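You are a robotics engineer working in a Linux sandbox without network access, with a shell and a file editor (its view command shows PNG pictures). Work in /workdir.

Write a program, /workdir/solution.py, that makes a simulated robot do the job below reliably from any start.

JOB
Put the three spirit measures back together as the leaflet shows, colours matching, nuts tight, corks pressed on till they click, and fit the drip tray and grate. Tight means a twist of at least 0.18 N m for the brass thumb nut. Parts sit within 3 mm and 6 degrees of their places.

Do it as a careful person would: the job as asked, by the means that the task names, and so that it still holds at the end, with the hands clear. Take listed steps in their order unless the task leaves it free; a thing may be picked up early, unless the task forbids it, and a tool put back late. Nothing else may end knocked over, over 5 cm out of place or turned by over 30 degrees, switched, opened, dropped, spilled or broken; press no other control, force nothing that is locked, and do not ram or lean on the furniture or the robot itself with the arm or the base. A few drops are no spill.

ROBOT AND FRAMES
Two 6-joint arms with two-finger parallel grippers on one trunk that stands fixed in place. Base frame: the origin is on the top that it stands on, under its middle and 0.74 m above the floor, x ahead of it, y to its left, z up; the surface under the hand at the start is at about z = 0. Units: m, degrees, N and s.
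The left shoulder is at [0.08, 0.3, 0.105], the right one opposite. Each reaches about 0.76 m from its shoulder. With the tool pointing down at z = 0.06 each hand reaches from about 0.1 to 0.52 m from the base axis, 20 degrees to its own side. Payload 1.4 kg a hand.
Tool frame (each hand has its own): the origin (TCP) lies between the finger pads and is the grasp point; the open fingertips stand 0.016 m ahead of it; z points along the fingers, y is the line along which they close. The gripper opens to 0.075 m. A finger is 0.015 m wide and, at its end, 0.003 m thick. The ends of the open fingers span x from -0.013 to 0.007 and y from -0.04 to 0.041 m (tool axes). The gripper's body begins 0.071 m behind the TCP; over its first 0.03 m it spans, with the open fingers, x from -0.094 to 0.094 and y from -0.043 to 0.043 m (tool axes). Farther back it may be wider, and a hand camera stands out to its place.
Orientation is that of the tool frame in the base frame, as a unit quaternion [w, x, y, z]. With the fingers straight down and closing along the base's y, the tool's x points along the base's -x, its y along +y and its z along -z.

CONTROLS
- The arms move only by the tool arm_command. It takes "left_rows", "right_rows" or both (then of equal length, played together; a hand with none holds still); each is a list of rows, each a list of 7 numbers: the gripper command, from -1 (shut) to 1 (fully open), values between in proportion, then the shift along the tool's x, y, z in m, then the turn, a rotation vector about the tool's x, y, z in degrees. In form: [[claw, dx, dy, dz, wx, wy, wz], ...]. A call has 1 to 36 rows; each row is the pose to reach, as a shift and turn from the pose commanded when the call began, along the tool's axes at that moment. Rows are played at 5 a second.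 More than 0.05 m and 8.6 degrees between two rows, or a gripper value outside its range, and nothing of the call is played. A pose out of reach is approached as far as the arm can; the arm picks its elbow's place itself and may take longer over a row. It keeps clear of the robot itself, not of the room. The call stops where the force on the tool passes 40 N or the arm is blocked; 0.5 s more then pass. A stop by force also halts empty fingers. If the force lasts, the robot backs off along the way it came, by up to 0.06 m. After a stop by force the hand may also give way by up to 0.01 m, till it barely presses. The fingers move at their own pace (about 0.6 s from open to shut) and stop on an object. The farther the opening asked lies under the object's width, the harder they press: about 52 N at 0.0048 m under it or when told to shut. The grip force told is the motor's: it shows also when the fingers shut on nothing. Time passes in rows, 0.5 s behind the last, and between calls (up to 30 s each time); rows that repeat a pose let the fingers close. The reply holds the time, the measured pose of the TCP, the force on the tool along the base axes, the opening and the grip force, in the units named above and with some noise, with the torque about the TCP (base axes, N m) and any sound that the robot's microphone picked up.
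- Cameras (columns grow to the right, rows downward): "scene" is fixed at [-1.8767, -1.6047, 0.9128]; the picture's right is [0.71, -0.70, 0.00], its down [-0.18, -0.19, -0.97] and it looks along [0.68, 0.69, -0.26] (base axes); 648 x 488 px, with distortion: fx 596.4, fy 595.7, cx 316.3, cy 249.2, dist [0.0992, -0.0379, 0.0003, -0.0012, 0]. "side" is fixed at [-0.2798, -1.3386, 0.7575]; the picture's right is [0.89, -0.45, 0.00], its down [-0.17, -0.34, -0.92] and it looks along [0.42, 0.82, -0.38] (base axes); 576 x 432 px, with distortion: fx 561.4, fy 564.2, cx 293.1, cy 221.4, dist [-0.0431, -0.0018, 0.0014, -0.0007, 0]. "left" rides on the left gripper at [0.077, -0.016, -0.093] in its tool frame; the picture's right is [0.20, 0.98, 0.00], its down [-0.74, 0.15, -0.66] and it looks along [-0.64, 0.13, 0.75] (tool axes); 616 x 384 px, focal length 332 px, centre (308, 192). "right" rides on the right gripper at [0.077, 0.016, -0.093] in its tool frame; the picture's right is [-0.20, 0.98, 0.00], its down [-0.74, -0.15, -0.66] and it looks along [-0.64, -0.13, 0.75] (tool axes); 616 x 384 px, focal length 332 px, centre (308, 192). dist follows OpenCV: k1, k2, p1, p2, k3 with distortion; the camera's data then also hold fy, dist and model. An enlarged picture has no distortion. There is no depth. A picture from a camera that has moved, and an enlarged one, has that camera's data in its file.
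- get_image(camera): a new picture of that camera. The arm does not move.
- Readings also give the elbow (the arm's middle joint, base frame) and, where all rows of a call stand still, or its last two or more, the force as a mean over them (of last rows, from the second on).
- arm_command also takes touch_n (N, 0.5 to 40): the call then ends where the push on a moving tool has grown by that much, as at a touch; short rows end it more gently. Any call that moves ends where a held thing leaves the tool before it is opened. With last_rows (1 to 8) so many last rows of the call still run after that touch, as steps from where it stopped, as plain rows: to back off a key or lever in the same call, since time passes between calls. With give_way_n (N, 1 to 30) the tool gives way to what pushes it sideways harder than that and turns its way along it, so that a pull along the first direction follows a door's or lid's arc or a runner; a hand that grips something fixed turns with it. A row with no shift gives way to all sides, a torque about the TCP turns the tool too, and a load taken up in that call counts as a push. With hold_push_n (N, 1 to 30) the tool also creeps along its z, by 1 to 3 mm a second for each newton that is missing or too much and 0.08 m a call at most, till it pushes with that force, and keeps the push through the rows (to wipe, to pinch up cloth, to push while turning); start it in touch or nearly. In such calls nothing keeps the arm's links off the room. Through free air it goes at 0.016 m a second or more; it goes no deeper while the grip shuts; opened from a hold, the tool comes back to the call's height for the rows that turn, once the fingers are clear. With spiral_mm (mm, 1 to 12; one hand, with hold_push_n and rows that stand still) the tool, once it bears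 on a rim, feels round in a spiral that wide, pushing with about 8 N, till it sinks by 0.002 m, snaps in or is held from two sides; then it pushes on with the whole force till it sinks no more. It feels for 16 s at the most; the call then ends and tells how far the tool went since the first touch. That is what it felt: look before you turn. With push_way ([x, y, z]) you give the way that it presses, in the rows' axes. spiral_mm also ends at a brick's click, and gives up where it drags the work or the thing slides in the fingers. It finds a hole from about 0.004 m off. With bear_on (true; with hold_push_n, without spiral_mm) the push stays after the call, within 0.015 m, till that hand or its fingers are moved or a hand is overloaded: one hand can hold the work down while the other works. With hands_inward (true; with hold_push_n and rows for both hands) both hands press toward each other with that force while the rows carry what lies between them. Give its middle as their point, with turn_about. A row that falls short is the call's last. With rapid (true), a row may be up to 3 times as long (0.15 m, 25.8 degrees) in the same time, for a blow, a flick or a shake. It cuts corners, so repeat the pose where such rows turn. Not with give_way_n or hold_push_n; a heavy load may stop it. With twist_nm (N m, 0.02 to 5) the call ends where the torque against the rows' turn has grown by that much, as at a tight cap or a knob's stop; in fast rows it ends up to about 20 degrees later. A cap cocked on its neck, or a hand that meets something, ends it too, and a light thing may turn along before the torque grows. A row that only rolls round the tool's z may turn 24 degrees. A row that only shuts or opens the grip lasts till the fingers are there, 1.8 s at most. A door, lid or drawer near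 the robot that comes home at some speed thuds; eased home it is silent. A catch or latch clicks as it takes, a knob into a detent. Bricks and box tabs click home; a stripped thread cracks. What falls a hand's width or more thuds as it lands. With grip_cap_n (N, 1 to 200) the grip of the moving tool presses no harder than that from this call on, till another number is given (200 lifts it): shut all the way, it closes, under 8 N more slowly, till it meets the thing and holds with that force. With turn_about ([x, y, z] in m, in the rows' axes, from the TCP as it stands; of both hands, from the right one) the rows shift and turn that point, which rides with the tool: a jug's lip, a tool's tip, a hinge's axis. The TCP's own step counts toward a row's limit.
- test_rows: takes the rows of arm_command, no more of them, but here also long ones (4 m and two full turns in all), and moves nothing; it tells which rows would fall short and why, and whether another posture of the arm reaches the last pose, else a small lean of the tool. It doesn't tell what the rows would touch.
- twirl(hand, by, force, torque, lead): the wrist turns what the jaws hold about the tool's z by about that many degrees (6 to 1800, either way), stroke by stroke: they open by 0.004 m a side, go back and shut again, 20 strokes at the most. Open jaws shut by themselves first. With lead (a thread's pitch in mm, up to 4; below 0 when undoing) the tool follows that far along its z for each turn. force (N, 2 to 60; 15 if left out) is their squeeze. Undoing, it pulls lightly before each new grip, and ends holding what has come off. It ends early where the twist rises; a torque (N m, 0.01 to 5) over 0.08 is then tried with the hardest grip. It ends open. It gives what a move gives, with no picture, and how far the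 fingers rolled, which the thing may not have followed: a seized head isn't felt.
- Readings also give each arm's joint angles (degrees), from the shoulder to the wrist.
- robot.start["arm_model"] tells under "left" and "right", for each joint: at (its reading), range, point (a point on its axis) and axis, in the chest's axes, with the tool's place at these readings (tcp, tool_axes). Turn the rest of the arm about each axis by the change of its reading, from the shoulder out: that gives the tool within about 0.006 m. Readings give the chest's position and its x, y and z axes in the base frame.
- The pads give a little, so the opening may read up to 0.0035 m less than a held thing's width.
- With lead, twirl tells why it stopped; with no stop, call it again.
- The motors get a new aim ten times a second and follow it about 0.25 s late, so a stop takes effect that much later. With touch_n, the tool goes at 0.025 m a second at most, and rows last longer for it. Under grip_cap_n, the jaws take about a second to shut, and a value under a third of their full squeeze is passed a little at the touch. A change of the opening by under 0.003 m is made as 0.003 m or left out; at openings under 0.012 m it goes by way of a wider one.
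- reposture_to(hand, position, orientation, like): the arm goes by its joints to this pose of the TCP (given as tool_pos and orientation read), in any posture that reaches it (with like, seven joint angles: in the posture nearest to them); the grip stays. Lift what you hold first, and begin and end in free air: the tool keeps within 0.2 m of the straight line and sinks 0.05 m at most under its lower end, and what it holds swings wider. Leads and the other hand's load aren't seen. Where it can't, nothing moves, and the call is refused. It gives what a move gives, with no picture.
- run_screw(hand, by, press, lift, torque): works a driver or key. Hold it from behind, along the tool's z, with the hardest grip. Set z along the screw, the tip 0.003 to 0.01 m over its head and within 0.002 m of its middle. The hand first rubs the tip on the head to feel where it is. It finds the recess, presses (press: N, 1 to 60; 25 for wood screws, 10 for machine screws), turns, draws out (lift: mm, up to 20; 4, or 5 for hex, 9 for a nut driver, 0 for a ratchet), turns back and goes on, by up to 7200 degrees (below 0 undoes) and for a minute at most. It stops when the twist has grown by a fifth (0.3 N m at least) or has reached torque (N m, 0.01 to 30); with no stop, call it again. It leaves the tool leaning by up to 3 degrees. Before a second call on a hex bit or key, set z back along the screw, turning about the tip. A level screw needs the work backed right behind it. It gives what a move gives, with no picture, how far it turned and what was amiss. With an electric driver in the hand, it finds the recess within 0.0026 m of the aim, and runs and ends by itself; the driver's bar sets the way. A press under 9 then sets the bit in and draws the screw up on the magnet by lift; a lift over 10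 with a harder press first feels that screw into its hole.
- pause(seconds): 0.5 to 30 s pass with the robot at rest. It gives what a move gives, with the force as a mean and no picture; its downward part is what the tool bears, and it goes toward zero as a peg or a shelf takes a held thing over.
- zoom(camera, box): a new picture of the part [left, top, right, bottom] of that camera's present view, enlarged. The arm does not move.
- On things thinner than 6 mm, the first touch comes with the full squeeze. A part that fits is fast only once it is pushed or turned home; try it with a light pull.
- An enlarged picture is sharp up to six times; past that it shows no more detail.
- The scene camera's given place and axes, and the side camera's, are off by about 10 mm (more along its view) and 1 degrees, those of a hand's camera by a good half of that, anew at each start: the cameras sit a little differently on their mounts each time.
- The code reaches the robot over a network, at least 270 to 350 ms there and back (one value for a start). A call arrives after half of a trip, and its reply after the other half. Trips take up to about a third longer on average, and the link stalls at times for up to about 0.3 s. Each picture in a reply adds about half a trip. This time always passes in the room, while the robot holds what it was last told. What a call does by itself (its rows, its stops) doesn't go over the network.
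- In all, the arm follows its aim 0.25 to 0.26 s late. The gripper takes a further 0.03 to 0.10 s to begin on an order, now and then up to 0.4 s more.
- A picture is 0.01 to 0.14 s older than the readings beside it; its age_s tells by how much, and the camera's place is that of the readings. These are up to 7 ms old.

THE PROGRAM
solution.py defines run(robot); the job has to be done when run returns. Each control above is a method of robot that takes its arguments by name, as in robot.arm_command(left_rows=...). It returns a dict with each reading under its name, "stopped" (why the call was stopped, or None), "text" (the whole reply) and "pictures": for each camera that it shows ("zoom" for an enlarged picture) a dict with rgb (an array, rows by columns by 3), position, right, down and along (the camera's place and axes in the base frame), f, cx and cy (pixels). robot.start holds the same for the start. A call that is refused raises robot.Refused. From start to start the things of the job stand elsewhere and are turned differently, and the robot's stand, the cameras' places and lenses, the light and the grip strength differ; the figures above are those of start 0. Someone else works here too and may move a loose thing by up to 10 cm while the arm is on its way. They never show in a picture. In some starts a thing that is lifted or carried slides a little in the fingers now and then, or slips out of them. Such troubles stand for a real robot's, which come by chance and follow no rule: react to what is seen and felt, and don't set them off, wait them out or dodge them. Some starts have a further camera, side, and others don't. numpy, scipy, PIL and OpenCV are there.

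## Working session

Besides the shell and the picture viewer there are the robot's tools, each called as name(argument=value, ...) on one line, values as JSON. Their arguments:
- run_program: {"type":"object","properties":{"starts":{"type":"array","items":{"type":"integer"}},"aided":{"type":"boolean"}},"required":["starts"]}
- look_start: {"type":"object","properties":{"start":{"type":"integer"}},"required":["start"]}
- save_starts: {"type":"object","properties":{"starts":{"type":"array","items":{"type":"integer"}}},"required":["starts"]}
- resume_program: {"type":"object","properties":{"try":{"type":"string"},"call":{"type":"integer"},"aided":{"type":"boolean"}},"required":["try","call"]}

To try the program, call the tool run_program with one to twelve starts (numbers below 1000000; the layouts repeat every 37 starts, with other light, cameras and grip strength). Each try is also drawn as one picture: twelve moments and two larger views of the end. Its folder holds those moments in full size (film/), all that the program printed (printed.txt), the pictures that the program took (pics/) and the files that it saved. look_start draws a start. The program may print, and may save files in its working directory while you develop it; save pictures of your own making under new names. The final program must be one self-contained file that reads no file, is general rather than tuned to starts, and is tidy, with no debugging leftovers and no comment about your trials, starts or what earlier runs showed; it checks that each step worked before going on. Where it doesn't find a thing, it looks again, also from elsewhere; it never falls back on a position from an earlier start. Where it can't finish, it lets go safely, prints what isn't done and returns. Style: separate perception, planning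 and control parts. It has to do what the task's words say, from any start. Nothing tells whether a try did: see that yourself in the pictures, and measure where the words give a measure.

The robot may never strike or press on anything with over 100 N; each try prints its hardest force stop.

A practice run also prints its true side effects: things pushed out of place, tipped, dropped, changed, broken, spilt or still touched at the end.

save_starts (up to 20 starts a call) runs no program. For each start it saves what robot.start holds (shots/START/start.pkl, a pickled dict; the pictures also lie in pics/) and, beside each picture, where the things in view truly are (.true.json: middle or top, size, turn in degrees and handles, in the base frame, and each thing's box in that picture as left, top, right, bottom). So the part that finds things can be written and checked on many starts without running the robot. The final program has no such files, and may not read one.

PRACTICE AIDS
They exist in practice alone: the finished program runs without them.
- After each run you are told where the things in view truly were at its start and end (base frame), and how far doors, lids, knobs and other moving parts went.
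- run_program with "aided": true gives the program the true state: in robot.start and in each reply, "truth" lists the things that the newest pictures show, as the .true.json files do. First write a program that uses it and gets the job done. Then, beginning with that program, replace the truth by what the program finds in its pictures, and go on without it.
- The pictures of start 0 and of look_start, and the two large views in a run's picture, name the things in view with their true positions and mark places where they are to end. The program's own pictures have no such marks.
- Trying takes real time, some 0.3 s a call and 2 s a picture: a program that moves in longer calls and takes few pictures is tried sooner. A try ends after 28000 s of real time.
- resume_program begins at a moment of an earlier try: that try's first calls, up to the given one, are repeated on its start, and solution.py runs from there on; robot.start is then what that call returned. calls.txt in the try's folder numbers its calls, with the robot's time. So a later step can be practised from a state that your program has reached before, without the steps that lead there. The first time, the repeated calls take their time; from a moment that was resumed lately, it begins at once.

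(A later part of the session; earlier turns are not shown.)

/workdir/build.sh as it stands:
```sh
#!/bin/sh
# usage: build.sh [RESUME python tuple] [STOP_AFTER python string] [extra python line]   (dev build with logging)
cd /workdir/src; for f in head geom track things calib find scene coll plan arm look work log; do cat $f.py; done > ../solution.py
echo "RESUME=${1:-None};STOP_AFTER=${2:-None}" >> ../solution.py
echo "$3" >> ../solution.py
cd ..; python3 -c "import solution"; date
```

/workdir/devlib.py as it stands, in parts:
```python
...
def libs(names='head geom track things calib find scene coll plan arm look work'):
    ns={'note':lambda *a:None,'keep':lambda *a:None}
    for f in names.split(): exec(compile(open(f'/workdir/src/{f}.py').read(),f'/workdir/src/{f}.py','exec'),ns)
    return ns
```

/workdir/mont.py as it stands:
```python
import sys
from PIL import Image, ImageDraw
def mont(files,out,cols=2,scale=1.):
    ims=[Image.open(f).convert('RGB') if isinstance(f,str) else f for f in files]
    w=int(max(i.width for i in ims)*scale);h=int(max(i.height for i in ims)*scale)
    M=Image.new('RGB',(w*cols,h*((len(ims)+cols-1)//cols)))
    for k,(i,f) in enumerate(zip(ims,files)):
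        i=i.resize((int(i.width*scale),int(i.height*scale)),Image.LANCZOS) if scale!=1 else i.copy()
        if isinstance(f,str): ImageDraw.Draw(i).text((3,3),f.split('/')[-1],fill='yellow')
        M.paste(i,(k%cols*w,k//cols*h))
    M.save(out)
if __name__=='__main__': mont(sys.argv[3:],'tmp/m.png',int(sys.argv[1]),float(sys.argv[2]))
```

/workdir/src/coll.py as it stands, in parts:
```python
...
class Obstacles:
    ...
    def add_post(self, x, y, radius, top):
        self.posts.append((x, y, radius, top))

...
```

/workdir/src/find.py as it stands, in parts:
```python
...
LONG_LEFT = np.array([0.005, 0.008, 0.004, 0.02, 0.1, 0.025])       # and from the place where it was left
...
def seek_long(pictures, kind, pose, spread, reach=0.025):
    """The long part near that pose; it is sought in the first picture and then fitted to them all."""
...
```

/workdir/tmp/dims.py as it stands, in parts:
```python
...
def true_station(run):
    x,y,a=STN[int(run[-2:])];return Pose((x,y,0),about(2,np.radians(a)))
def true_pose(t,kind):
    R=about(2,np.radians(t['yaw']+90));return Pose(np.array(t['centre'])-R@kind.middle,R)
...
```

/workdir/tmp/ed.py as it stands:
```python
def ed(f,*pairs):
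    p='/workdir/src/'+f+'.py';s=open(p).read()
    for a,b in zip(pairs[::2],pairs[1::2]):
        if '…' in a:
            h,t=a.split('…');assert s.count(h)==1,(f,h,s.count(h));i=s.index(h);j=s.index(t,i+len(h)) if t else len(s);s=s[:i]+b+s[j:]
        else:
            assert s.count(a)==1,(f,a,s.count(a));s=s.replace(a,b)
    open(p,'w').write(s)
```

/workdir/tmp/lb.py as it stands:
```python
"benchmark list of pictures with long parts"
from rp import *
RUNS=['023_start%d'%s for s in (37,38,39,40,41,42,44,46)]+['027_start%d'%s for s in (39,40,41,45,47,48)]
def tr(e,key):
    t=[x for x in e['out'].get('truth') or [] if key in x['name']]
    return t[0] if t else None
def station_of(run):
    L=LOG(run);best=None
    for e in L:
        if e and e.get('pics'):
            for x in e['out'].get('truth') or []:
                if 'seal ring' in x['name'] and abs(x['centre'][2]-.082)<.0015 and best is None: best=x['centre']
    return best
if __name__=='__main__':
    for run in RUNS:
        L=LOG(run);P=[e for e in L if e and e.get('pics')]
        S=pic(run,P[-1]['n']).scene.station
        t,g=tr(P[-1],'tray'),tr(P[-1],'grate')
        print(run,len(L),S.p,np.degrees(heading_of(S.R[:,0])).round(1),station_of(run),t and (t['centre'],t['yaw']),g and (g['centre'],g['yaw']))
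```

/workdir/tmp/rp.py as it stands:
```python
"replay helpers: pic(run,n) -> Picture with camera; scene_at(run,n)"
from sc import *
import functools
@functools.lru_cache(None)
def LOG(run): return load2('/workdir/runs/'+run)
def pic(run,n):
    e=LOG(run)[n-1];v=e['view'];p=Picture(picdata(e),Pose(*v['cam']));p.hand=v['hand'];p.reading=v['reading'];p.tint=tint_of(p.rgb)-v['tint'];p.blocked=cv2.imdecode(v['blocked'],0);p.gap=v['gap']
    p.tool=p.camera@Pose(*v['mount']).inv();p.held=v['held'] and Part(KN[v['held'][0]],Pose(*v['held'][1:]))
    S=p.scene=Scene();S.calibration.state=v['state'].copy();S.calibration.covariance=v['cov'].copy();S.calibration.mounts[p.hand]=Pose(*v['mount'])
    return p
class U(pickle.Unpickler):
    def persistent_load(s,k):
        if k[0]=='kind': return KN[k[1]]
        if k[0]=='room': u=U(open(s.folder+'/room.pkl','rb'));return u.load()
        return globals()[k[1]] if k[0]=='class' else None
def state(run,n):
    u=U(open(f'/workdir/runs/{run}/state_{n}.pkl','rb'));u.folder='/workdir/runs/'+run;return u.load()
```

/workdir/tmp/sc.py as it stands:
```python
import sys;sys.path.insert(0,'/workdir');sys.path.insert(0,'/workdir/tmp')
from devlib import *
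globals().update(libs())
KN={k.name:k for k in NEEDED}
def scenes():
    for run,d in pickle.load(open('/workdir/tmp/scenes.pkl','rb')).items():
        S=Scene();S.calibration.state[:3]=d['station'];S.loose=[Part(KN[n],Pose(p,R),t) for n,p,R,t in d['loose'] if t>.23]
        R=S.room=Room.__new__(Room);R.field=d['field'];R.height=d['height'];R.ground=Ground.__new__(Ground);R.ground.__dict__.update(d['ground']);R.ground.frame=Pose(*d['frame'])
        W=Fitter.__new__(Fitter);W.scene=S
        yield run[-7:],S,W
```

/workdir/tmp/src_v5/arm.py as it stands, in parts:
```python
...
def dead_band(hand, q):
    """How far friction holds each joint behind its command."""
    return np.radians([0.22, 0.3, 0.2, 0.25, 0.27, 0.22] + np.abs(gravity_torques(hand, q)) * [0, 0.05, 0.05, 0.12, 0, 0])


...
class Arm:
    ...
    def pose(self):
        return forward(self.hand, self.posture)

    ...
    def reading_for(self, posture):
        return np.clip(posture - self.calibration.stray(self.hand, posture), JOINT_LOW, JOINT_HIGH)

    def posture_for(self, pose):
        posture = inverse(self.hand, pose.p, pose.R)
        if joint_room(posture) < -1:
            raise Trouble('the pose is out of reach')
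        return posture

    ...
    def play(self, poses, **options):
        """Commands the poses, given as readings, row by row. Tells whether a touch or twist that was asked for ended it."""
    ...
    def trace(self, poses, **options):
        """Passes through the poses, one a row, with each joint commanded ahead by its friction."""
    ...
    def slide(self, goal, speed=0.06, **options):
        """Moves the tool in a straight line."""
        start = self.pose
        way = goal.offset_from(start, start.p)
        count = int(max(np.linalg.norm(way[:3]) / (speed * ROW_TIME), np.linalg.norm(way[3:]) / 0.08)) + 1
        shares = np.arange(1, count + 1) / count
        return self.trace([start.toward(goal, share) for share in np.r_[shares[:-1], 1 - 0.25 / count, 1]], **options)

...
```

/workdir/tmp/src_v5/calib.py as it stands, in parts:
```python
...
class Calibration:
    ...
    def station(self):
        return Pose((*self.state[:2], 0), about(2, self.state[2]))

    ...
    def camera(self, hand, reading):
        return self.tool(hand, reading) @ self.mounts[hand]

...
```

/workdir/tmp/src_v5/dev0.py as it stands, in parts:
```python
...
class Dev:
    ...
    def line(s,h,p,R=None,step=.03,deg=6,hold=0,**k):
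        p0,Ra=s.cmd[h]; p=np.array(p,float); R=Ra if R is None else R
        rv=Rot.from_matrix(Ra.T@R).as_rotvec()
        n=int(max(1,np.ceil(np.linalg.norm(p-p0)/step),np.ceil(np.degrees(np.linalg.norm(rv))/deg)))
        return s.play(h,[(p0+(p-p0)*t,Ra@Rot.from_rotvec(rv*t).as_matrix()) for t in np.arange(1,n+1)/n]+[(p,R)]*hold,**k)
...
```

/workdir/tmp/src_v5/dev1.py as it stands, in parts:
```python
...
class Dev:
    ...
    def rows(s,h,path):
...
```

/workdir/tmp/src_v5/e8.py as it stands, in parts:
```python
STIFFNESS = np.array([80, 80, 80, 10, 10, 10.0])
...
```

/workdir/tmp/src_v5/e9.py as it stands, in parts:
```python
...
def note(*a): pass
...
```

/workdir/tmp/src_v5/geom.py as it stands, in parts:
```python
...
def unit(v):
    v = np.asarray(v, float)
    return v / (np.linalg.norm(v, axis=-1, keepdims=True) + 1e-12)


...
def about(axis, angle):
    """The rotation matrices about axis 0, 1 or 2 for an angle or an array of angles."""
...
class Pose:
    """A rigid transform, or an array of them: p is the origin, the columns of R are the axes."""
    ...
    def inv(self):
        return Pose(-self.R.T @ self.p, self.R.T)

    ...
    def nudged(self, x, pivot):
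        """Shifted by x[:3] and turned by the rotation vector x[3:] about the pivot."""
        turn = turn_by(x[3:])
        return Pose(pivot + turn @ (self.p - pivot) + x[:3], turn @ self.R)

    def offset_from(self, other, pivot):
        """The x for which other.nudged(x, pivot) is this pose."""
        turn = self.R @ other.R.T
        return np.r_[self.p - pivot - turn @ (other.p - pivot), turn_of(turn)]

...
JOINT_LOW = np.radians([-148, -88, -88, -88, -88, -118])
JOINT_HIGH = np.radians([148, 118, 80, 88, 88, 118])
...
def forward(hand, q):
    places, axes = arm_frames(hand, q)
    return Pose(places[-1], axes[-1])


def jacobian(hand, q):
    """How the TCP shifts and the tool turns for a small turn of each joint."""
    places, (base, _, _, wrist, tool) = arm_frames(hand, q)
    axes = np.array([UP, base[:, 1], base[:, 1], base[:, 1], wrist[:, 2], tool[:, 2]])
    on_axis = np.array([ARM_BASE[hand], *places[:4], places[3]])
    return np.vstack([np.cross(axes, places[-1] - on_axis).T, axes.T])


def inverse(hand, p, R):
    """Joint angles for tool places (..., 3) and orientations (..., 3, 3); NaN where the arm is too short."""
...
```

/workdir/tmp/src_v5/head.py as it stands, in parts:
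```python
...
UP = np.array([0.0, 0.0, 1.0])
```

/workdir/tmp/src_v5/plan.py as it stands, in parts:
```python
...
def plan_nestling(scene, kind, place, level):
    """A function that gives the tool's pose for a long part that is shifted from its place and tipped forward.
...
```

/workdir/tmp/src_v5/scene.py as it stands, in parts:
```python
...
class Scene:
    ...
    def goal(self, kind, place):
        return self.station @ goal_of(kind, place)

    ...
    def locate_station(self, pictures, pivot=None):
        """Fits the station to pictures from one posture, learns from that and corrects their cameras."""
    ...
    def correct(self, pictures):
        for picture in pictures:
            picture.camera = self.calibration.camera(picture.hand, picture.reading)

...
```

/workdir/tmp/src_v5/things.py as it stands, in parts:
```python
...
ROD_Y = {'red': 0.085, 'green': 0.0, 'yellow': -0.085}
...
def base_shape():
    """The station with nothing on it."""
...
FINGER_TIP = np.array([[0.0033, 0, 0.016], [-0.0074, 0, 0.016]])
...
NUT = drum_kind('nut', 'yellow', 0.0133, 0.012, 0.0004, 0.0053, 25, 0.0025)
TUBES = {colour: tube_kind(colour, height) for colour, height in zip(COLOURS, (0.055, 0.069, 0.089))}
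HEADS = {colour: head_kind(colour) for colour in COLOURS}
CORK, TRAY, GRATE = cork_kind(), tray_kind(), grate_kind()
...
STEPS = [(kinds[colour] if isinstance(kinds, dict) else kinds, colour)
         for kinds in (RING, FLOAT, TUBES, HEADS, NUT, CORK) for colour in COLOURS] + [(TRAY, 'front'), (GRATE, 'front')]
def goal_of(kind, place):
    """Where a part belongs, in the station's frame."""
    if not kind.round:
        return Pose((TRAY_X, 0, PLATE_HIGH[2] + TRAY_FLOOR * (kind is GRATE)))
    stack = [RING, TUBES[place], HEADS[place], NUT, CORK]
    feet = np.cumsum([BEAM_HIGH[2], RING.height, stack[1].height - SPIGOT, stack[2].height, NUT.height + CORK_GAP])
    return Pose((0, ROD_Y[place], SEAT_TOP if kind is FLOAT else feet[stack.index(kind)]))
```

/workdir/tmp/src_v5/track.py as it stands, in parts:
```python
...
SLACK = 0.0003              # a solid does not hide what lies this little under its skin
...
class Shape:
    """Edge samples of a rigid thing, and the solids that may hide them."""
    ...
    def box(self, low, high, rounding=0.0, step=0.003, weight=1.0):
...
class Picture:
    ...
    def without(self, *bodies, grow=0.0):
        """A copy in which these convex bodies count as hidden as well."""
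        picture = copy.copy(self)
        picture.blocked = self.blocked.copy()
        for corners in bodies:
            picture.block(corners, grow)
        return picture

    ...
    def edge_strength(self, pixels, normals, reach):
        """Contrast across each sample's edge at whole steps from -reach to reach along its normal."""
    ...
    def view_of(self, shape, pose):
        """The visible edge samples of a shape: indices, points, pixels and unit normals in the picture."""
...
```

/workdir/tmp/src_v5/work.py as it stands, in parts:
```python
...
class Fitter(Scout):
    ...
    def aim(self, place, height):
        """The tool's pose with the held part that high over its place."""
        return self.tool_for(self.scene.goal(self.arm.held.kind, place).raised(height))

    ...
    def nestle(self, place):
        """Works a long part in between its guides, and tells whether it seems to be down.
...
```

```bash
cd /workdir/tmp; cat > sets.py <<'E'
from rp import *
from dims import true_station,true_pose,tr
import re
out=[]
for run in ['028_start%d'%s for s in (39,41,45,47,48,49,50,40)]:
    L=LOG(run);ST=true_station(run);seen=set()
    for n,e in enumerate(L[:-2],1):
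        if e['name']=='get_image' and all(L[n+k]['name']=='zoom' for k in (0,1)) and not e['view']['held']:
            t,g=tr(e,'tray'),tr(e,'grate')
            if not t: continue
            T=ST.inv()@true_pose(t,TRAY);G=g and ST.inv()@true_pose(g,GRATE)
            if G and np.linalg.norm(G.p-goal_of(GRATE,'front').p)>.04: G=None
            if np.linalg.norm(T.p-goal_of(TRAY,'front').p)>.04: continue
            ps=[pic(run,n+k) for k in range(3)];S=ps[0].scene;goal=S.goal(TRAY,'front')
            S.locate_station([p.without(goal@TRAY.hull,grow=.001) for p in ps],goal.p);S.correct(ps)
            cam=S.station.inv()@ps[0].camera
            out.append(dict(run=run,n=n,cam=(cam.p,cam.R),T=(T.p,T.R),G=G and (G.p,G.R),t=t,g=g if G else None))
print(len(out));pickle.dump(out,open('sets.pkl','wb'))
for o in out: print(o['run'][-2:],o['n'],o['cam'][0].round(2),o['t']['tilt'],o['t']['foot_top_z'],o['g'] and o['g']['foot_top_z'],end=' | ')
E
time python3 sets.py
```

```text
142
39 111 [-0.2  -0.05  0.15] 1 [0.005, 0.027] None | 39 115 [-0.21  0.05  0.18] 1 [0.005, 0.027] None | 39 120 [-0.23 -0.07  0.2 ] 1 [0.005, 0.027] None | 39 139 [-0.24  0.    0.19] 5 [0.005, 0.027] None | 39 143 [-0.22  0.05  0.18] 5 [0.005, 0.027] None | 39 148 [-0.23 -0.07  0.2 ] 5 [0.005, 0.027] None | 39 192 [-0.21 -0.07  0.28] 1 [0.008, 0.026] None | 39 240 [-0.24  0.    0.19] 5 [0.005, 0.031] None | 39 244 [-0.22  0.05  0.19] 5 [0.005, 0.031] None | 39 249 [-0.23 -0.07  0.2 ] 5 [0.005, 0.031] None | 39 267 [-0.23 -0.07  0.2 ] 2 [0.005, 0.028] None | 39 271 [-0.21  0.11  0.16] 2 [0.005, 0.028] None | 39 276 [-0.24  0.    0.19] 2 [0.005, 0.028] None | 39 308 [-0.23 -0.07  0.2 ] 1 [0.005, 0.027] None | 39 312 [-0.21  0.11  0.16] 1 [0.005, 0.027] None | 39 317 [-0.24  0.    0.19] 1 [0.005, 0.027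] None | 39 359 [-0.18  0.14  0.26] 2 [0.011, 0.032] None | 39 407 [-0.23 -0.07  0.2 ] 0 [0.005, 0.022] None | 39 411 [-0.21  0.11  0.16] 0 [0.005, 0.022] None | 39 461 [-0.23 -0.06  0.21] 0 [0.005, 0.022] [0.009, 0.035] | 39 465 [-0.21  0.11  0.17] 0 [0.005, 0.022] [0.009, 0.035] | 41 153 [-0.22 -0.08  0.2 ] 6 [0.005, 0.027] None | 41 157 [-0.22  0.06  0.19] 6 [0.005, 0.027] None | 41 162 [-0.22 -0.1   0.16] 6 [0.005, 0.027] None | 41 166 [-0.23 -0.02  0.16] 6 [0.005, 0.027] None | 41 188 [-0.22 -0.1   0.15] 0 [0.005, 0.022] None | 41 192 [-0.23 -0.02  0.16] 0 [0.005, 0.022] None | 41 252 [-0.22 -0.1   0.16] 0 [0.005, 0.022] [0.009, 0.035] | 41 256 [-0.23 -0.02  0.16] 0 [0.005, 0.022] [0.009, 0.035] | 45 183 [-0.11 -0.19  0.28] 2 [0.005, 0.028] None | 45 205 [-0.23 -0.03  0.15] 1 [0.005, 0.027] None | 45 209 [-0.22  0.06  0.17] 1 [0.005, 0.027] None | 45 214 [-0.22 -0.07  0.2 ] 1 [0.005, 0.027] None | 45 218 [-0.2   0.1   0.16] 1 [0.005, 0.027] None | 45 238 [-0.23 -0.03  0.15] 1 [0.005, 0.027] None | 45 242 [-0.22  0.06  0.18] 1 [0.005, 0.027] None | 45 247 [-0.22 -0.07  0.2 ] 1 [0.005, 0.027] None | 45 251 [-0.21  0.1   0.16] 1 [0.005, 0.027] None | 45 273 [-0.22 -0.07  0.2 ] 0 [0.005, 0.022] None | 45 277 [-0.2   0.1   0.16] 0 [0.005, 0.022] None | 45 282 [-0.24 -0.03  0.15] 0 [0.005, 0.022] None | 45 286 [-0.21  0.06  0.18] 0 [0.005, 0.022] None | 45 322 [-0.21 -0.07  0.21] 0 [0.005, 0.022] None | 45 326 [-0.2   0.1   0.17] 0 [0.005, 0.022] None | 45 331 [-0.24 -0.03  0.15] 0 [0.005, 0.022] None | 45 335 [-0.21  0.06  0.18] 0 [0.005, 0.022] None | 45 373 [-0.23 -0.03  0.15] 0 [0.005, 0.022] None | 45 377 [-0.22  0.06  0.17] 0 [0.005, 0.022] None | 45 382 [-0.22 -0.07  0.2 ] 0 [0.005, 0.022] None | 45 438 [-0.22 -0.07  0.21] 0 [0.005, 0.022] [0.009, 0.035] | 45 442 [-0.2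   0.1   0.17] 0 [0.005, 0.022] [0.009, 0.035] | 45 447 [-0.23 -0.03  0.16] 0 [0.005, 0.022] [0.009, 0.035] | 47 117 [-0.1  -0.2   0.28] 1 [0.011, 0.029] None | 47 153 [-0.26  0.01  0.19] 1 [0.005, 0.027] None | 47 157 [-0.22  0.06  0.19] 1 [0.005, 0.027] None | 47 162 [-0.22 -0.06  0.17] 1 [0.005, 0.027] None | 47 166 [-0.21  0.1   0.16] 1 [0.005, 0.027] None | 47 185 [-0.25  0.01  0.19] 5 [0.005, 0.031] None | 47 189 [-0.22  0.06  0.19] 5 [0.005, 0.031] None | 47 194 [-0.22 -0.07  0.2 ] 5 [0.005, 0.031] None | 47 198 [-0.21  0.1   0.16] 5 [0.005, 0.031] None | 47 238 [-0.21 -0.04  0.27] 0 [0.009, 0.027] None | 47 272 [-0.26  0.01  0.19] 5 [0.005, 0.031] None | 47 276 [-0.22  0.06  0.19] 5 [0.005, 0.031] None | 47 281 [-0.22 -0.07  0.19] 5 [0.005, 0.031] None | 47 299 [-0.22 -0.07  0.19] 5 [0.005, 0.031] None | 47 303 [-0.21  0.1   0.16] 5 [0.005, 0.031] None | 47 308 [-0.26  0.01  0.2 ] 5 [0.005, 0.031] None | 47 312 [-0.22  0.06  0.19] 5 [0.005, 0.031] None | 47 345 [-0.22 -0.07  0.19] 6 [0.005, 0.027] None | 47 349 [-0.21  0.1   0.16] 6 [0.005, 0.027] None | 47 354 [-0.26  0.01  0.2 ] 6 [0.005, 0.027] None | 47 358 [-0.22  0.06  0.19] 6 [0.005, 0.027] None | 47 404 [-0.22 -0.07  0.19] 6 [0.005, 0.027] None | 47 408 [-0.21  0.1   0.16] 6 [0.005, 0.027] None | 47 413 [-0.26  0.01  0.2 ] 6 [0.005, 0.027] None | 47 417 [-0.22  0.06  0.19] 6 [0.005, 0.027] None | 47 453 [-0.22 -0.07  0.19] 0 [0.005, 0.022] None | 47 457 [-0.21  0.1   0.16] 0 [0.005, 0.022] None | 47 462 [-0.25  0.01  0.2 ] 0 [0.005, 0.022] None | 47 466 [-0.23  0.06  0.19] 0 [0.005, 0.022] None | 47 498 [-0.26  0.01  0.2 ] 5 [0.005, 0.027] None | 47 502 [-0.22  0.06  0.19] 5 [0.005, 0.027] None | 47 507 [-0.22 -0.07  0.19] 5 [0.005, 0.027] None | 47 551 [-0.22 -0.07  0.2 ] 0 [0.005, 0.022] None | 47 555 [-0.21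  0.1   0.16] 0 [0.005, 0.022] None | 47 611 [-0.22 -0.07  0.2 ] 0 [0.005, 0.022] [0.009, 0.035] | 47 615 [-0.21  0.1   0.16] 0 [0.005, 0.022] [0.009, 0.035] | 47 620 [-0.26  0.01  0.21] 0 [0.005, 0.022] [0.009, 0.035] | 47 624 [-0.22  0.06  0.2 ] 0 [0.005, 0.022] [0.009, 0.035] | 47 658 [-0.22 -0.07  0.2 ] 0 [0.005, 0.022] [0.009, 0.035] | 47 662 [-0.21  0.1   0.17] 0 [0.005, 0.022] [0.009, 0.035] | 47 667 [-0.26  0.01  0.2 ] 0 [0.005, 0.022] [0.009, 0.035] | 47 671 [-0.22  0.06  0.2 ] 0 [0.005, 0.022] [0.009, 0.035] | 47 708 [-0.26  0.01  0.2 ] 0 [0.005, 0.022] [0.009, 0.039] | 47 712 [-0.23  0.06  0.2 ] 0 [0.005, 0.022] [0.009, 0.039] | 47 717 [-0.22 -0.07  0.2 ] 0 [0.005, 0.022] [0.009, 0.039] | 47 755 [-0.25  0.    0.2 ] 0 [0.005, 0.022] [0.009, 0.035] | 47 759 [-0.23  0.06  0.2 ] 0 [0.005, 0.022] [0.009, 0.035] | 48 144 [-0.22 -0.06  0.16] 0 [0.005, 0.022] None | 48 148 [-0.22  0.05  0.18] 0 [0.005, 0.022] None | 48 208 [-0.21 -0.07  0.2 ] 0 [0.005, 0.022] [0.009, 0.035] | 48 212 [-0.2   0.06  0.16] 0 [0.005, 0.022] [0.009, 0.035] | 49 115 [-0.17  0.06  0.28] 1 [0.01, 0.03] None | 49 163 [-0.22 -0.1   0.16] 6 [0.005, 0.032] None | 49 167 [-0.21  0.07  0.16] 6 [0.005, 0.032] None | 49 172 [-0.15 -0.05  0.2 ] 6 [0.005, 0.032] None | 49 176 [-0.22  0.06  0.18] 6 [0.005, 0.032] None | 49 195 [-0.15 -0.05  0.2 ] 0 [0.01, 0.027] None | 49 199 [-0.21  0.05  0.19] 0 [0.01, 0.027] None | 49 204 [-0.22 -0.07  0.2 ] 0 [0.01, 0.027] None | 49 227 [-0.22 -0.1   0.16] 0 [0.01, 0.027] None | 49 231 [-0.21  0.06  0.16] 0 [0.01, 0.027] None | 49 236 [-0.15 -0.05  0.21] 0 [0.01, 0.027] None | 49 240 [-0.21  0.05  0.18] 0 [0.01, 0.027] None | 49 273 [-0.22 -0.1   0.16] 0 [0.005, 0.022] None | 49 277 [-0.21  0.06  0.16] 0 [0.005, 0.022] None | 49 282 [-0.16 -0.05  0.21] 0 [0.005, 0.022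] None | 49 334 [-0.21 -0.07  0.21] 0 [0.005, 0.022] [0.009, 0.035] | 49 338 [-0.21  0.06  0.16] 0 [0.005, 0.022] [0.009, 0.035] | 49 343 [-0.15 -0.05  0.21] 0 [0.005, 0.022] [0.009, 0.035] | 49 376 [-0.21 -0.07  0.21] 0 [0.005, 0.022] [0.009, 0.035] | 49 380 [-0.21  0.06  0.16] 0 [0.005, 0.022] [0.009, 0.035] | 49 385 [-0.16 -0.05  0.22] 0 [0.005, 0.022] [0.009, 0.035] | 50 593 [-0.13 -0.13  0.3 ] 1 [0.01, 0.029] None | 50 627 [-0.21 -0.07  0.19] 0 [0.005, 0.022] None | 50 631 [-0.21  0.06  0.19] 0 [0.005, 0.022] None | 50 636 [-0.22 -0.1   0.16] 0 [0.005, 0.022] None | 50 660 [-0.22 -0.1   0.15] 2 [0.005, 0.028] None | 50 664 [-0.23 -0.02  0.16] 2 [0.005, 0.028] None | 50 669 [-0.21 -0.07  0.19] 2 [0.005, 0.028] None | 50 673 [-0.21  0.06  0.18] 2 [0.005, 0.028] None | 50 716 [-0.17  0.03  0.29] 2 [0.009, 0.033] None | 40 134 [-0.21 -0.07  0.2 ] 0 [0.005, 0.022] None | 40 138 [-0.21  0.05  0.19] 0 [0.005, 0.022] None | 40 189 [-0.16  0.18  0.29] 0 [0.005, 0.022] [0.029, 0.058] | 40 228 [-0.21 -0.07  0.21] 0 [0.005, 0.022] [0.009, 0.054] | 40 232 [-0.21  0.06  0.19] 0 [0.005, 0.022] [0.009, 0.054] | 40 237 [-0.19  0.12  0.28] 0 [0.005, 0.022] [0.009, 0.054] | 40 241 [-0.2   0.12  0.28] 0 [0.005, 0.022] [0.009, 0.054] | 40 246 [-0.21 -0.07  0.21] 0 [0.005, 0.022] [0.009, 0.054] | 40 250 [-0.21  0.06  0.19] 0 [0.005, 0.022] [0.009, 0.054] | 
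real	0m22.064s
user	0m30.852s
sys	0m0.347s
```

```bash
cd /workdir/tmp; cat > res.py <<'E'
from rp import *
from collections import defaultdict
D=[o for o in pickle.load(open('sets.pkl','rb')) if o['t']['foot_top_z']==[.005,.022] and not o['G'] and o['cam'][0][2]<.25]
print(len(D))
B=base_shape();acc=defaultdict(list);grid=np.arange(-12,13)*.25
for o in D:
    T=Pose(*o['T']);T=Pose((T.p[0],T.p[1],.0056),T.R if T.R[0,0]>0 else T.R@about(2,np.pi))
    for k in range(3):
        p=pic(o['run'],o['n']+k);p.camera=Pose(*o['cam'])
        for name,sh,P,pp in (('base',B,Pose(),p.without(T@TRAY.hull,grow=.0005)),('tray',TRAY.shape,T,p)):
            if k==0 and name=='tray': continue
            idx,pts,px,nr=pp.view_of(sh,P)
            if not len(idx): continue
            loc=p.camera.inv()@pts;mm=loc[:,2]/p.f*1000*loc[:,2]/np.linalg.norm(loc,axis=1)
            n3=unit(np.c_[nr,-(nr*loc[:,:2]).sum(1)/loc[:,2]]@p.camera.R.T)
            st=pp.edge_strength(px,nr,20)
            for i,r in enumerate(sh.rows[idx]):
                if abs(r[4])>.99: key=(name,'along y',round(r[0]*1000,1),round(r[2]*1000,1),round(r[6]*1000*np.sign(n3[i]@np.cross(r[3:6],pts[i]-p.camera.p))*np.sign(n3[i]@(1,0,1)),1));s=np.sign(n3[i]@(1,0,1))
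                elif abs(r[3])>.99 and abs(r[1])>.09: key=(name,'along x',round(abs(r[1])*1000,1),round(r[2]*1000,1),round(r[6]*1000*np.sign(n3[i]@np.cross(r[3:6],pts[i]-p.camera.p))*np.sign(n3[i,1]*r[1]),1));s=np.sign(n3[i,1]*r[1])
                else: continue
                x=np.arange(-20,21)*mm[i]*s;o_=np.argsort(x);acc[key].append(np.interp(grid,x[o_],st[i][o_],np.nan,np.nan))
for key in sorted(acc):
    if len(acc[key])>60:
        m=np.nanmean(np.array(acc[key])**2/(np.array(acc[key])**2+.05**2),axis=0)
        print('%-42s'%(key,),'%4d'%len(acc[key]),' '.join('%2d'%(100*v) if not np.isnan(v) else '--' for v in m[:12]),'|%2d|'%(100*m[12]),' '.join('%2d'%(100*v) if not np.isnan(v) else '--' for v in m[13:]))
E
python3 res.py 2>/dev/null | sed "s/np.float64//g;s/[(',)]//g"
```

```text
31
base along x 114.7 9.7 -0.0  227 16 14  9  8  7 10 16 24 33 45 62 81 |87| 83 68 48 28 18 10  8  7  7  7  7  7
base along x 122.7 76.4 1.6  231 19 20 22 27 40 52 64 76 82 89 91 91 |89| 85 72 62 45 33 25 21 20 18 19 19 19
base along x 134.2 5.6 0.0 2592  5  5  5  5  6  8 12 18 26 38 50 58 |61| 53 39 27 18 13  9  7  6  5  6  6  6
base along y -102.0 5.6 -0.0 3427 74 76 75 75 70 71 70 66 63 61 59 60 |57| 55 46 41 37 33 32 34 36 34 32 27 21
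base along y -102.0 9.7 -0.0  688 66 69 77 81 78 70 61 60 58 58 65 78 |79| 78 64 49 35 19  9  5  2  1  1  1  1
base along y -28.2 58.0 -0.0  269 83 86 89 89 88 86 82 82 84 83 82 86 |86| 89 90 88 85 80 73 68 60 53 45 36 29
base along y -28.2 72.8 0.0  237 14 16 22 29 39 49 57 62 69 75 82 87 |89| 91 90 90 88 84 81 80 77 78 78 81 83
base along y -26.0 55.0 -1.6 1264 25 25 25 26 32 40 45 54 63 70 79 85 |87| 89 87 86 82 75 65 60 53 44 40 34 31
base along y -26.0 76.4 -1.6  363 26 24 24 24 24 24 23 27 32 36 47 56 |62| 73 80 86 90 93 95 95 93 86 89 89 89
base along y -26.0 76.4 1.6 1128 71 78 83 88 91 94 95 96 94 82 85 91 |88| 92 90 89 86 78 68 57 40 31 23 17 14
base along y -15.1 78.0 0.0  102 66 60 56 49 41 33 23 20 25 29 41 50 |56| 60 63 64 64 64 63 62 61 60 61 61 62
base along y -15.1 91.1 0.0   84 15 15 14 15 18 29 39 56 73 81 88 92 |94| 94 93 89 83 68 50 37 23 29 40 54 68
base along y 26.0 76.4 1.6  751 14 18 23 37 52 61 70 83 91 94 95 96 |96| 96 94 91 86 77 56 43 36 29 28 28 28
base along y 39.0 5.6 -0.0  908 22 26 33 39 44 53 61 67 73 80 87 90 |91| 91 89 84 74 66 60 52 43 40 35 29 26
tray along x 107.1 3.7 0.0 1049 23 27 32 38 46 51 57 61 64 67 67 63 |59| 54 48 44 38 33 28 26 25 27 32 35 37
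tray along x 109.0 16.2 -1.0 1215 27 26 26 27 32 38 45 53 65 76 81 78 |73| 62 55 58 65 69 66 52 32 21 17 16 17
tray along x 109.0 16.2 1.0 1219 59 71 79 80 76 67 57 56 62 70 69 57 |35| 22 18 16 17 16 16 16 16 14 11 11 10
tray along y -26.2 1.0 -1.0 1642 21 21 21 22 25 26 28 31 34 38 42 43 |46| 54 60 63 60 58 55 51 49 49 46 40 35
tray along y -26.2 16.2 -1.0 1666 23 24 24 25 25 26 27 27 27 27 29 33 |40| 47 52 55 59 62 64 63 61 59 54 49 44
tray along y -26.2 16.2 1.0 1667 27 27 28 32 38 45 51 54 57 62 64 63 |59| 59 56 50 45 40 38 35 29 23 20 17 14
tray along y 24.2 3.7 -0.0 1564 10 12 14 20 28 37 46 55 62 70 76 78 |80| 86 86 83 81 79 76 70 63 56 49 43 39
tray along y 26.2 16.2 -1.0 1496 29 28 29 29 29 29 29 28 29 31 37 45 |52| 58 62 68 77 82 85 84 76 66 56 50 46
tray along y 26.2 16.2 1.0 1477 29 30 35 43 52 58 63 68 75 81 84 83 |73| 67 57 52 47 41 36 30 26 27 29 30 31
```

```bash
cd /workdir/tmp; cat > ev.py <<'E'
from rp import *
import rp,multiprocessing as mp
D=[o for o in pickle.load(open('sets.pkl','rb')) if o['cam'][0][2]<.25]
PAIRS=[(a,b) for a,b in zip(D,D[1:]) if a['run']==b['run'] and b['n']-a['n']<=5]
NS=base_shape.__globals__
def tray2(top=.017,draft=.0015,inset=.0024,floor=.004,x=.02715,y=.11,bead=.001):
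    s=Shape();s.box((-x+draft,-y+draft,bead),(x-draft,y-draft,floor),weight=0)
    for d in (1,-1):
        s.box((d*(x-bead)-bead-SLACK,-y,top/2),(d*(x-bead)+bead+SLACK,y,top-bead),weight=0)
        s.box((-x,d*(y-bead)-bead-SLACK,top/2),(x,d*(y-bead)+bead+SLACK,top-bead),weight=0)
        for ins,z,r,w in ((bead,top-bead,bead,1),(draft,0,0,1),(inset,floor,0,.5)):
            s.line((d*(x-ins),-.104,z),(d*(x-ins),.104,z),r,.003,w)
            s.line((-.021,d*(y-ins),z),(.021,d*(y-ins),z),r,.002,w*1.5)
    return s
def one(i):
    a,b=PAIRS[i];kind=GRATE if b['G'] else TRAY;pics=[]
    for o in (b,a):
        ps=[pic(o['run'],o['n']+k) for k in range(3)];S=ps[0].scene;goal=S.goal(TRAY,'front')
        S.locate_station([p.without(goal@TRAY.hull,grow=.001) for p in ps],goal.p);S.correct(ps)
        for p in ps:p.camera=S.station.inv()@p.camera
        pics+=ps
    part=seek_long(pics,kind,goal_of(kind,'front'),LONG_LEFT,.03);T=Pose(*(b['G'] or b['T']));t=b['g'] or b['t']
    z=(part.pose@kind.hull)[:,2]
    return kind is GRATE,b['run'][-2:],b['n'],(part.middle-T@kind.middle)*1000,(z.max()-t['foot_top_z'][1])*1000,part.trust,t['foot_top_z'][1]
def evaluate(tag,which=None,verbose=False):
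    ids=[i for i,(a,b) in enumerate(PAIRS) if (which is None or bool(b['G'])==which) and b['t']['foot_top_z'][0]<.007 and (not b['g'] or b['g']['foot_top_z'][1]<.045)]
    if which is False: ids=[i for i in ids if PAIRS[i][1]['t']['tilt']<3][::2]
    with mp.Pool(2) as P: R=P.map(one,ids)
    E=np.array([np.r_[r[3],r[4],r[5]] for r in R]);print(tag,len(R),'mean',E.mean(0).round(2),'sd',E.std(0).round(2),'max',np.abs(E).max(0).round(1),flush=True)
    if verbose:
        for r in R: print('  ',r[1],r[2],r[3].round(1),round(r[4],1),round(r[5],2),r[6])
if __name__=='__main__':
    cv2.setNumThreads(1)
    evaluate('old',False)
    TRAY.shape=tray2();evaluate('new',False,True)
    evaluate('grate',True,True)
E
time OMP_NUM_THREADS=1 OPENBLAS_NUM_THREADS=1 python3 ev.py
```

```text
old 19 mean [ 2.53 -0.22 -0.76 -0.    0.57] sd [0.82 0.61 0.73 1.12 0.04] max [4.8 1.3 2.2 2.5 0.6]
new 19 mean [ 2.21 -0.53 -1.76 -0.96  0.58] sd [1.33 0.81 1.15 1.51 0.05] max [5.7 2.1 4.5 4.1 0.7]
   39 115 [ 2.4 -2.1 -2. ] -3.1 0.59 0.027
   39 271 [ 0.7 -0.3 -1.3] -1.5 0.66 0.028
   39 312 [ 0.7 -0.9 -1. ] -1.6 0.69 0.027
   39 411 [ 0.7 -0.3 -1.9] -0.6 0.65 0.022
   45 209 [ 3.3 -1.5 -2.8] -1.7 0.63 0.027
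   45 218 [ 2.1 -1.2 -0.7] -0.5 0.55 0.027
   45 247 [ 0.7 -0.7 -0.9] -2.1 0.5 0.027
   45 277 [ 3.  -0.4 -1.6] 1.3 0.56 0.022
   45 286 [ 3.3  0.4 -2.1] -0.6 0.6 0.022
   45 331 [ 1.5 -0.7 -1.3] 0.9 0.56 0.022
   45 377 [ 3.3 -1.4 -2.7] -1.3 0.62 0.022
   47 157 [ 0.2  0.2 -0.1] -0.5 0.57 0.027
   47 166 [ 2.5 -0.9 -0.6] -1.5 0.54 0.027
   47 462 [ 1.6  0.5 -1.4] 0.6 0.52 0.022
   47 555 [ 1.5 -1.3 -0.6] 1.1 0.5 0.022
   49 277 [ 2.6  0.2 -0.8] 1.4 0.61 0.022
   50 631 [ 3.7 -0.4 -4.5] -3.0 0.56 0.022
   50 664 [ 5.7  1.4 -3.2] -1.5 0.59 0.028
   50 673 [ 2.4 -0.8 -3.8] -4.1 0.51 0.028
grate 18 mean [ 0.26  0.12 -0.25  0.74  0.63] sd [2.   0.33 1.69 2.27 0.08] max [5.6 0.7 3.2 5.1 0.8]
   39 465 [ 0.3 -0.6 -1. ] -0.8 0.79 0.035
   41 256 [ 0.6  0.4 -1. ] -0.9 0.76 0.035
   45 442 [1.9 0.1 0.1] 2.0 0.64 0.035
   45 447 [-5.6  0.2  3.1] 5.1 0.5 0.035
   47 615 [ 1.4 -0.3  0.6] 2.5 0.63 0.035
   47 620 [-4.3  0.3  2. ] 4.1 0.5 0.035
   47 624 [ 1.2  0.2 -1.3] -1.0 0.66 0.035
   47 662 [0.9 0.2 1.5] 2.8 0.62 0.035
   47 667 [-1.   0.5  0.4] 1.2 0.51 0.035
   47 671 [ 1.4  0.5 -1.2] -0.8 0.67 0.035
   47 712 [ 1.5  0.3 -1.6] -1.7 0.65 0.039
   47 717 [ 1.8 -0.3 -1.6] -2.8 0.59 0.039
   47 759 [ 1.5  0.7 -1.3] -0.7 0.74 0.035
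   48 212 [-0.5  0.   0.1] 1.0 0.73 0.035
   49 338 [ 0.5 -0.2  2.1] 3.5 0.63 0.035
   49 343 [ 1.1  0.  -3.2] -1.7 0.56 0.035
   49 380 [ 1.3 -0.   1. ] 2.7 0.63 0.035
   49 385 [ 0.8 -0.1 -3. ] -1.4 0.56 0.035
real	0m57.525s
user	1m48.291s
sys	0m2.241s
```

```bash
cd /workdir/tmp; cat > e.py <<'E'
from ed import ed
ed('plan','def plan_nestling(…def plan_laying','''def plan_nestling(scene, kind, place, level):
    """A function that gives, for a stage of NESTLING, the tool's pose and the force with the point where it acts.

    The part is tipped onto its front corner nearer to the fingers; the force acts on what is lowest."""
    goal = scene.goal(kind, place)
    end, spare = np.sign((goal.inv() @ level.p)[1]), 0.006 if kind is TRAY else 0.0045
    axes, corner = goal.R * (-1, end, -1), np.array([-1, end, 0]) * (*kind.half_size, 0)

    def stage(values, height):
        shift, tipped, force = np.split(values, (2, 4))
        turn = goal.R @ (-0.035 * end * tipped[1], -0.11 * tipped[0], 0)
        tool = level.nudged(np.r_[axes @ (*shift * spare, -height), turn], goal @ corner)
        return tool, axes @ force, level.inv() @ (goal @ (corner * (*tipped, 0)))
    return stage


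''',
'''STIFFNESS = np.array([80, 80, 80, 10, 10, 10.0])        # of the joints (N m per radian)
''','''STIFFNESS = np.array([80, 80, 80, 10, 10, 10.0])        # of the joints (N m per radian)
NESTLING = np.array([   # each to the front and to the near end: shift (shares), tipping (shares), force (N); force down
    [-1, -1, 1, 1, 0, 0, 0],
    [-1, -1, 1, 1, 0, 0, 2],
    [-1, 0.4, 1, 1, 0, 3.5, 2],
    [-1, 0.4, 1, 0, 0, 3.5, 3],
    [-1, 0, 1, 0, 0, 0, 3],
    [0.4, 0, 1, 0, 4.5, 0, 3],
    [0.4, 0, 0, 0, 4.5, 0, 5],
    [0, 0, 0, 0, 0, 0, 5],
    [0, 0, 0, 0, 0, 0, 0]])
''',
'def yielding(…def plan_press','''def yielding(hand, q, force, point=FINGER_TIP[0]):
    """How far each joint has to be commanded ahead for that point of the tool to push with that force."""
    return jacobian(hand, q).T @ np.r_[force, np.cross(forward(hand, q).R @ point, force)] / STIFFNESS


''',
'ahead = yielding(hand, q, 25)','ahead = yielding(hand, q, -25 * UP)',
'''    leverage = 0 if kind.round''','''    leverage = 0 if kind.round''')
ed('arm','    def trace(…    def slide','''    def trace(self, poses, pushes=(), **options):
        """Passes through the poses, one a row, with each joint commanded ahead by its friction.

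        For each pose there may be a push: a force, and the point of the tool at which it is to act."""
        postures = np.array([self.reading] + [self.reading_for(self.posture_for(pose)) for pose in poses])
        lead, commands = np.nan_to_num(inverse(self.hand, self.commanded.p, self.commanded.R) - postures[0]), []
        for before, q, push in itertools.zip_longest(postures[:-1], postures[1:], pushes):
            band = dead_band(self.hand, q)
            lead = np.clip(lead + 4 * (q - before), -band, band)
            ahead = lead + (yielding(self.hand, q, *push) if push else 0)
            commands.append(forward(self.hand, np.clip(q + ahead, JOINT_LOW, JOINT_HIGH)))
        return self.play(commands, **options)

''')
ed('work','    def nestle(…    def descend','''    def nestle(self, place):
        """Works a long part in between its guides.

        One corner goes down first and is pushed against the guide at that end; then the front edge goes down and
        is pushed against the guides in front; then the back edge goes down."""
        arm = self.arm
        stage = plan_nestling(self.scene, arm.held.kind, place, self.aim(place, 0))
        arm.slide(stage(NESTLING[0], 0.006)[0], 0.03)
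        arm.slide(stage(NESTLING[0], -0.006)[0], 0.02)
        landed = arm.pose.p[2] - stage(NESTLING[0], 0)[0].p[2]
        note('  landed', round(landed * 1000, 1), truth_of(arm))
        for before, after in zip(NESTLING, NESTLING[1:]):
            rows = [stage(values, landed - 0.0015) for values in np.linspace(before, after, 6)[1:]]
            arm.trace([row[0] for row in rows], [row[1:] for row in rows])
            z = stage(0 * after, 0)[0]; note('   seg', after, arm.pose.offset_from(z, z.p) * np.repeat((1000, 57.3), 3), truth_of(arm))

''',
'''                if self.nestle(place):
                    return
            elif self''','''                self.nestle(place)
                return
            if self''',
'yielding(hand, posture, force)','yielding(hand, posture, -force * UP)')
ed('log','class _P(','''def truth_of(arm):
    t=[t for t in arm.reply.get('truth',[]) if arm.held.kind.name in t['name']]
    return t and '%s y%.0f t%d %s'%(t[0]['centre'],t[0]['yaw'],t[0]['tilt'],t[0]['foot_top_z'])
class _P(''')
E
python3 e.py; sed -i "s/'keep':lambda \*a:None}/'keep':lambda *a:None,'truth_of':lambda a:0}/" ../devlib.py; cat > exp2.py <<'E'
STEPS[:]=STEPS[-2:]
_oi=obstacles_in
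def obstacles_in(scene,hand,*a,**k):
    o=_oi(scene,hand,*a,**k)
    if scene.room is not None:
        for c,y in ROD_Y.items():
            for kind in (TUBES[c],HEADS[c],NUT,CORK): o.add_post(*(scene.station@(0,y,0))[:2],kind.half_size[0],goal_of(kind,c).p[2]+kind.height)
    return o
E
cd ..; ./build.sh "('028_start47',66)" None "exec(open('/workdir/tmp/exp2.py').read())"
```

```text
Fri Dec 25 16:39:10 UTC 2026
```

resume_program(try="028_start47", call=66, aided=true)

```text
start 47: the program ran to its end; ended at 312 s after 100 calls; force stops 0; side effects: none; picture: runs/030_start47/film.png
truly, at the start (base frame, m): orange seal ring middle [0.288, 0.065, 0.004], turned 20.0 degrees; blue float middle [0.262, 0.144, 0.009], turned -177.0 degrees; red-banded sight tube middle [0.456, 0.072, 0.028], turned -45.0 degrees; red measure head middle [0.386, -0.535, 0.01], turned -177.0 degrees; orange seal ring middle [0.203, 0.093, 0.004], turned -67.0 degrees; blue float middle [0.504, 0.293, 0.009], turned -47.0 degrees; green-banded sight tube middle [0.129, -0.035, 0.035], turned 174.0 degrees; green measure head middle [0.179, -0.11, 0.01], turned -63.0 degrees; orange seal ring middle [0.388, 0.072, 0.004], turned 177.0 degrees; yellow-banded sight tube middle [0.223, 0.233, 0.045], turned -46.0 degrees; yellow measure head middle [0.302, -0.326, 0.01], turned -38.0 degrees; black drip tray middle [0.455, 0.2, 0.009], turned 0.0 degrees; steel drip grate middle [0.461, -0.337, 0.013], turned -116.0 degrees; brass thumb nut middle [0.239, -0.325, 0.006], turned -25.0 degrees; bottle cork middle [0.188, -0.424, 0.012], turned -73.0 degrees; bottle cork middle [0.469, -0.131, 0.012], turned -155.0 degrees
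truly, at the end (base frame, m): orange seal ring middle [0.288, 0.065, 0.004], turned 20.0 degrees; blue float middle [0.262, 0.144, 0.009], turned -177.0 degrees; red-banded sight tube middle [0.456, 0.072, 0.028], turned -45.0 degrees; red measure head middle [0.386, -0.535, 0.01], turned -177.0 degrees; orange seal ring middle [0.203, 0.093, 0.004], turned -67.0 degrees; green-banded sight tube middle [0.129, -0.035, 0.035], turned 174.0 degrees; green measure head middle [0.179, -0.11, 0.01], turned -63.0 degrees; orange seal ring middle [0.388, 0.072, 0.004], turned 177.0 degrees; blue float middle [0.364, 0.013, 0.009], turned -11.0 degrees; yellow-banded sight tube middle [0.223, 0.233, 0.045], turned -46.0 degrees; yellow measure head middle [0.302, -0.326, 0.01], turned -38.0 degrees; black drip tray middle [0.274, -0.151, 0.014], turned -90.0 degrees; steel drip grate middle [0.461, -0.337, 0.013], turned -116.0 degrees; brass thumb nut middle [0.239, -0.325, 0.006], turned -25.0 degrees; bottle cork middle [0.188, -0.424, 0.012], turned -73.0 degrees; brass thumb nut middle [0.175, -0.237, 0.006], turned -11.0 degrees
  try: _run(r)
         ~~~~^^^
  File "solution.py", line 2683, in run
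    fitter.work()
    ~~~~~~~~~~~^^
  File "solution.py", line 2659, in work
    keep(self, f'{kind.name} {place}')
    ~~~~^^^^^^^^^^^^^^^^^^^^^^^^^^^^^^
  File "solution.py", line 2734, in keep
    p=_P(open(f'state_{n}.pkl','wb'));p.skip=True;p.dump(worker)
                                                  ~~~~~~^^^^^^^^
_pickle.PicklingError: Can't pickle <class '<run_path>.Fitter'>: import of module '<run_path>' failed

t=310 calls=100
```

```bash
cd /workdir; grep -v "station \|view " runs/030_start47/notes.txt | cut -c1-200 | head -70
```

```text
  69 inspect tray -> tray [0.457 0.196 0.006] [0. 0. 1.] 0.76
  69 move tray left cost 1.38 lean 23.0 None
  72 take tray left [ 6.4 -2.1 -0.7] 0.69
  79 gripped 0.0022 50.5 [ 0.  -0.1  3.3]
  81   held tray [-4.1  1.6 -0.3] [ 0.2  1.6 -0.1] 0.62 154 gap 0.0022
  81 bring 0.7
  83   held tray [-3.2  0.7 -2.2] [0.115 0.045 0.434] 0.6 150 gap 0.0022
  85   held tray [-2.  -0.  -2.3] [-0.5  2.1 -0.3] 0.61 155 gap 0.0022
  90 under [-0.7  3.2 -3.5]
  92   held tray [-1.8 -0.1 -3. ] [-0.1  1.6 -0. ] 0.6 153 gap 0.0022
  98 enter 4.1 [-0.  -0.2 -1.1] [ 0.208 -0.004  0.09 ]
 100   landed -0.9 [0.278, -0.15, 0.017] y-91 t6 [0.005, 0.029]
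 101    seg [-1. -1.  1.  1.  0.  0.  2.] [ 3.  -1.6 -0.2 -1.3 -6.   0.1] [0.278, -0.15, 0.017] y-91 t6 [0.005, 0.028]
 102    seg [-1.   0.4  1.   1.   0.   3.5  2. ] [ 4.2  1.3  0.9 -2.6 -6.7  0.1] [0.278, -0.149, 0.02] y-91 t6 [0.005, 0.035]
 103    seg [-1.   0.4  1.   0.   0.   3.5  3. ] [ 3.3  2.  -0.5  0.2 -6.3 -0.1] [0.278, -0.149, 0.016] y-91 t6 [0.005, 0.027]
 104    seg [-1.  0.  1.  0.  0.  0.  3.] [ 2.6 -0.8 -0.1 -0.1 -6.2 -0.3] [0.278, -0.15, 0.016] y-91 t6 [0.005, 0.027]
 105    seg [0.4 0.  1.  0.  4.5 0.  3. ] [-4.  -0.8  0.2 -0.2 -7.  -1. ] [0.275, -0.149, 0.017] y-91 t7 [0.005, 0.029]
 106    seg [0.4 0.  0.  0.  4.5 0.  5. ] [-3.3  0.2  0.7  0.7 -1.2 -1.5] [0.275, -0.149, 0.016] y-91 t4 [0.006, 0.027]
 107    seg [0. 0. 0. 0. 0. 0. 5.] [ 0.8 -0.4  0.9  0.4 -1.2 -0.7] [0.275, -0.149, 0.016] y-91 t4 [0.005, 0.027]
 108    seg [0. 0. 0. 0. 0. 0. 0.] [ 1.2 -1.5  2.2 -0.2 -1.  -0.2] [0.276, -0.15, 0.017] y-90 t4 [0.007, 0.027]
 120 check tray front [3.6 4.7 5.5] [4.4 0.5 0.3] 0.59
 125 check tray front [3.5 3.4 3.5] [4.  0.9 1.7] 0.58
 125 retake tray left 1.66 45.0
 129 take tray left [-6.3  3.1  4.2] 0.42
 134 gripped 0.0022 49.7 [ 2.  -3.2  5.7]
 136   held tray [-3.2  0.7 -3.7] [-0.186  0.402  0.9  ] 0.63 146 gap 0.0022
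 138   held tray [-3.   0.8 -3.8] [-0.298  0.422  1.006] 0.63 145 gap 0.0022
 144 enter 4.1 [ 1.6  3.7 -2.1] [ 0.821 -0.014  0.62 ]
 146   landed -1.0 [0.277, -0.151, 0.018] y-90 t6 [0.005, 0.031]
 147    seg [-1. -1.  1.  1.  0.  0.  2.] [ 3.4  6.  -0.4  1.8 -5.8  0.3] [0.277, -0.151, 0.017] y-90 t6 [0.005, 0.03]
 148    seg [-1.   0.4  1.   1.   0.   3.5  2. ] [-0.1  2.7  2.1  3.2 -5.1  0.1] [0.276, -0.151, 0.021] y-90 t5 [0.005, 0.036]
 149    seg [-1.   0.4  1.   0.   0.   3.5  3. ] [-0.   3.5  1.   0.8 -5.1 -0.1] [0.277, -0.151, 0.016] y-90 t5 [0.005, 0.028]
 150    seg [-1.  0.  1.  0.  0.  0.  3.] [ 2.2  5.3  0.2  0.8 -5.3  0.2] [0.277, -0.151, 0.016] y-90 t5 [0.005, 0.027]
 151    seg [0.4 0.  1.  0.  4.5 0.  3. ] [-5.8  4.1  0.1  0.3 -5.3  0.6] [0.274, -0.151, 0.016] y-90 t6 [0.005, 0.028]
 152    seg [0.4 0.  0.  0.  4.5 0.  5. ] [-4.6  4.  -0.9  0.7  1.4  0.1] [0.274, -0.151, 0.014] y-90 t0 [0.005, 0.022]
 153    seg [0. 0. 0. 0. 0. 0. 5.] [-1.2  4.4 -0.8  0.6  1.1  0.2] [0.274, -0.151, 0.013] y-90 t0 [0.005, 0.022]
 154    seg [0. 0. 0. 0. 0. 0. 0.] [-2.1  3.3  0.6  0.5  0.7  0. ] [0.274, -0.151, 0.014] y-90 t0 [0.005, 0.022]
 166 check tray front [ 1.3 -0.3  0.4] [ 0.8 -1.  -1. ] 0.58
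 166 == state tray front t=310 cpu=14
Traceback (most recent call last):
  File "solution.py", line 2751, in run
    try: _run(r)
         ~~~~^^^
  File "solution.py", line 2683, in run
    fitter.work()
    ~~~~~~~~~~~^^
  File "solution.py", line 2659, in work
    keep(self, f'{kind.name} {place}')
    ~~~~^^^^^^^^^^^^^^^^^^^^^^^^^^^^^^
  File "solution.py", line 2734, in keep
    p=_P(open(f'state_{n}.pkl','wb'));p.skip=True;p.dump(worker)
                                                  ~~~~~~^^^^^^^^
_pickle.PicklingError: Can't pickle <class '<run_path>.Fitter'>: import of module '<run_path>' failed
```

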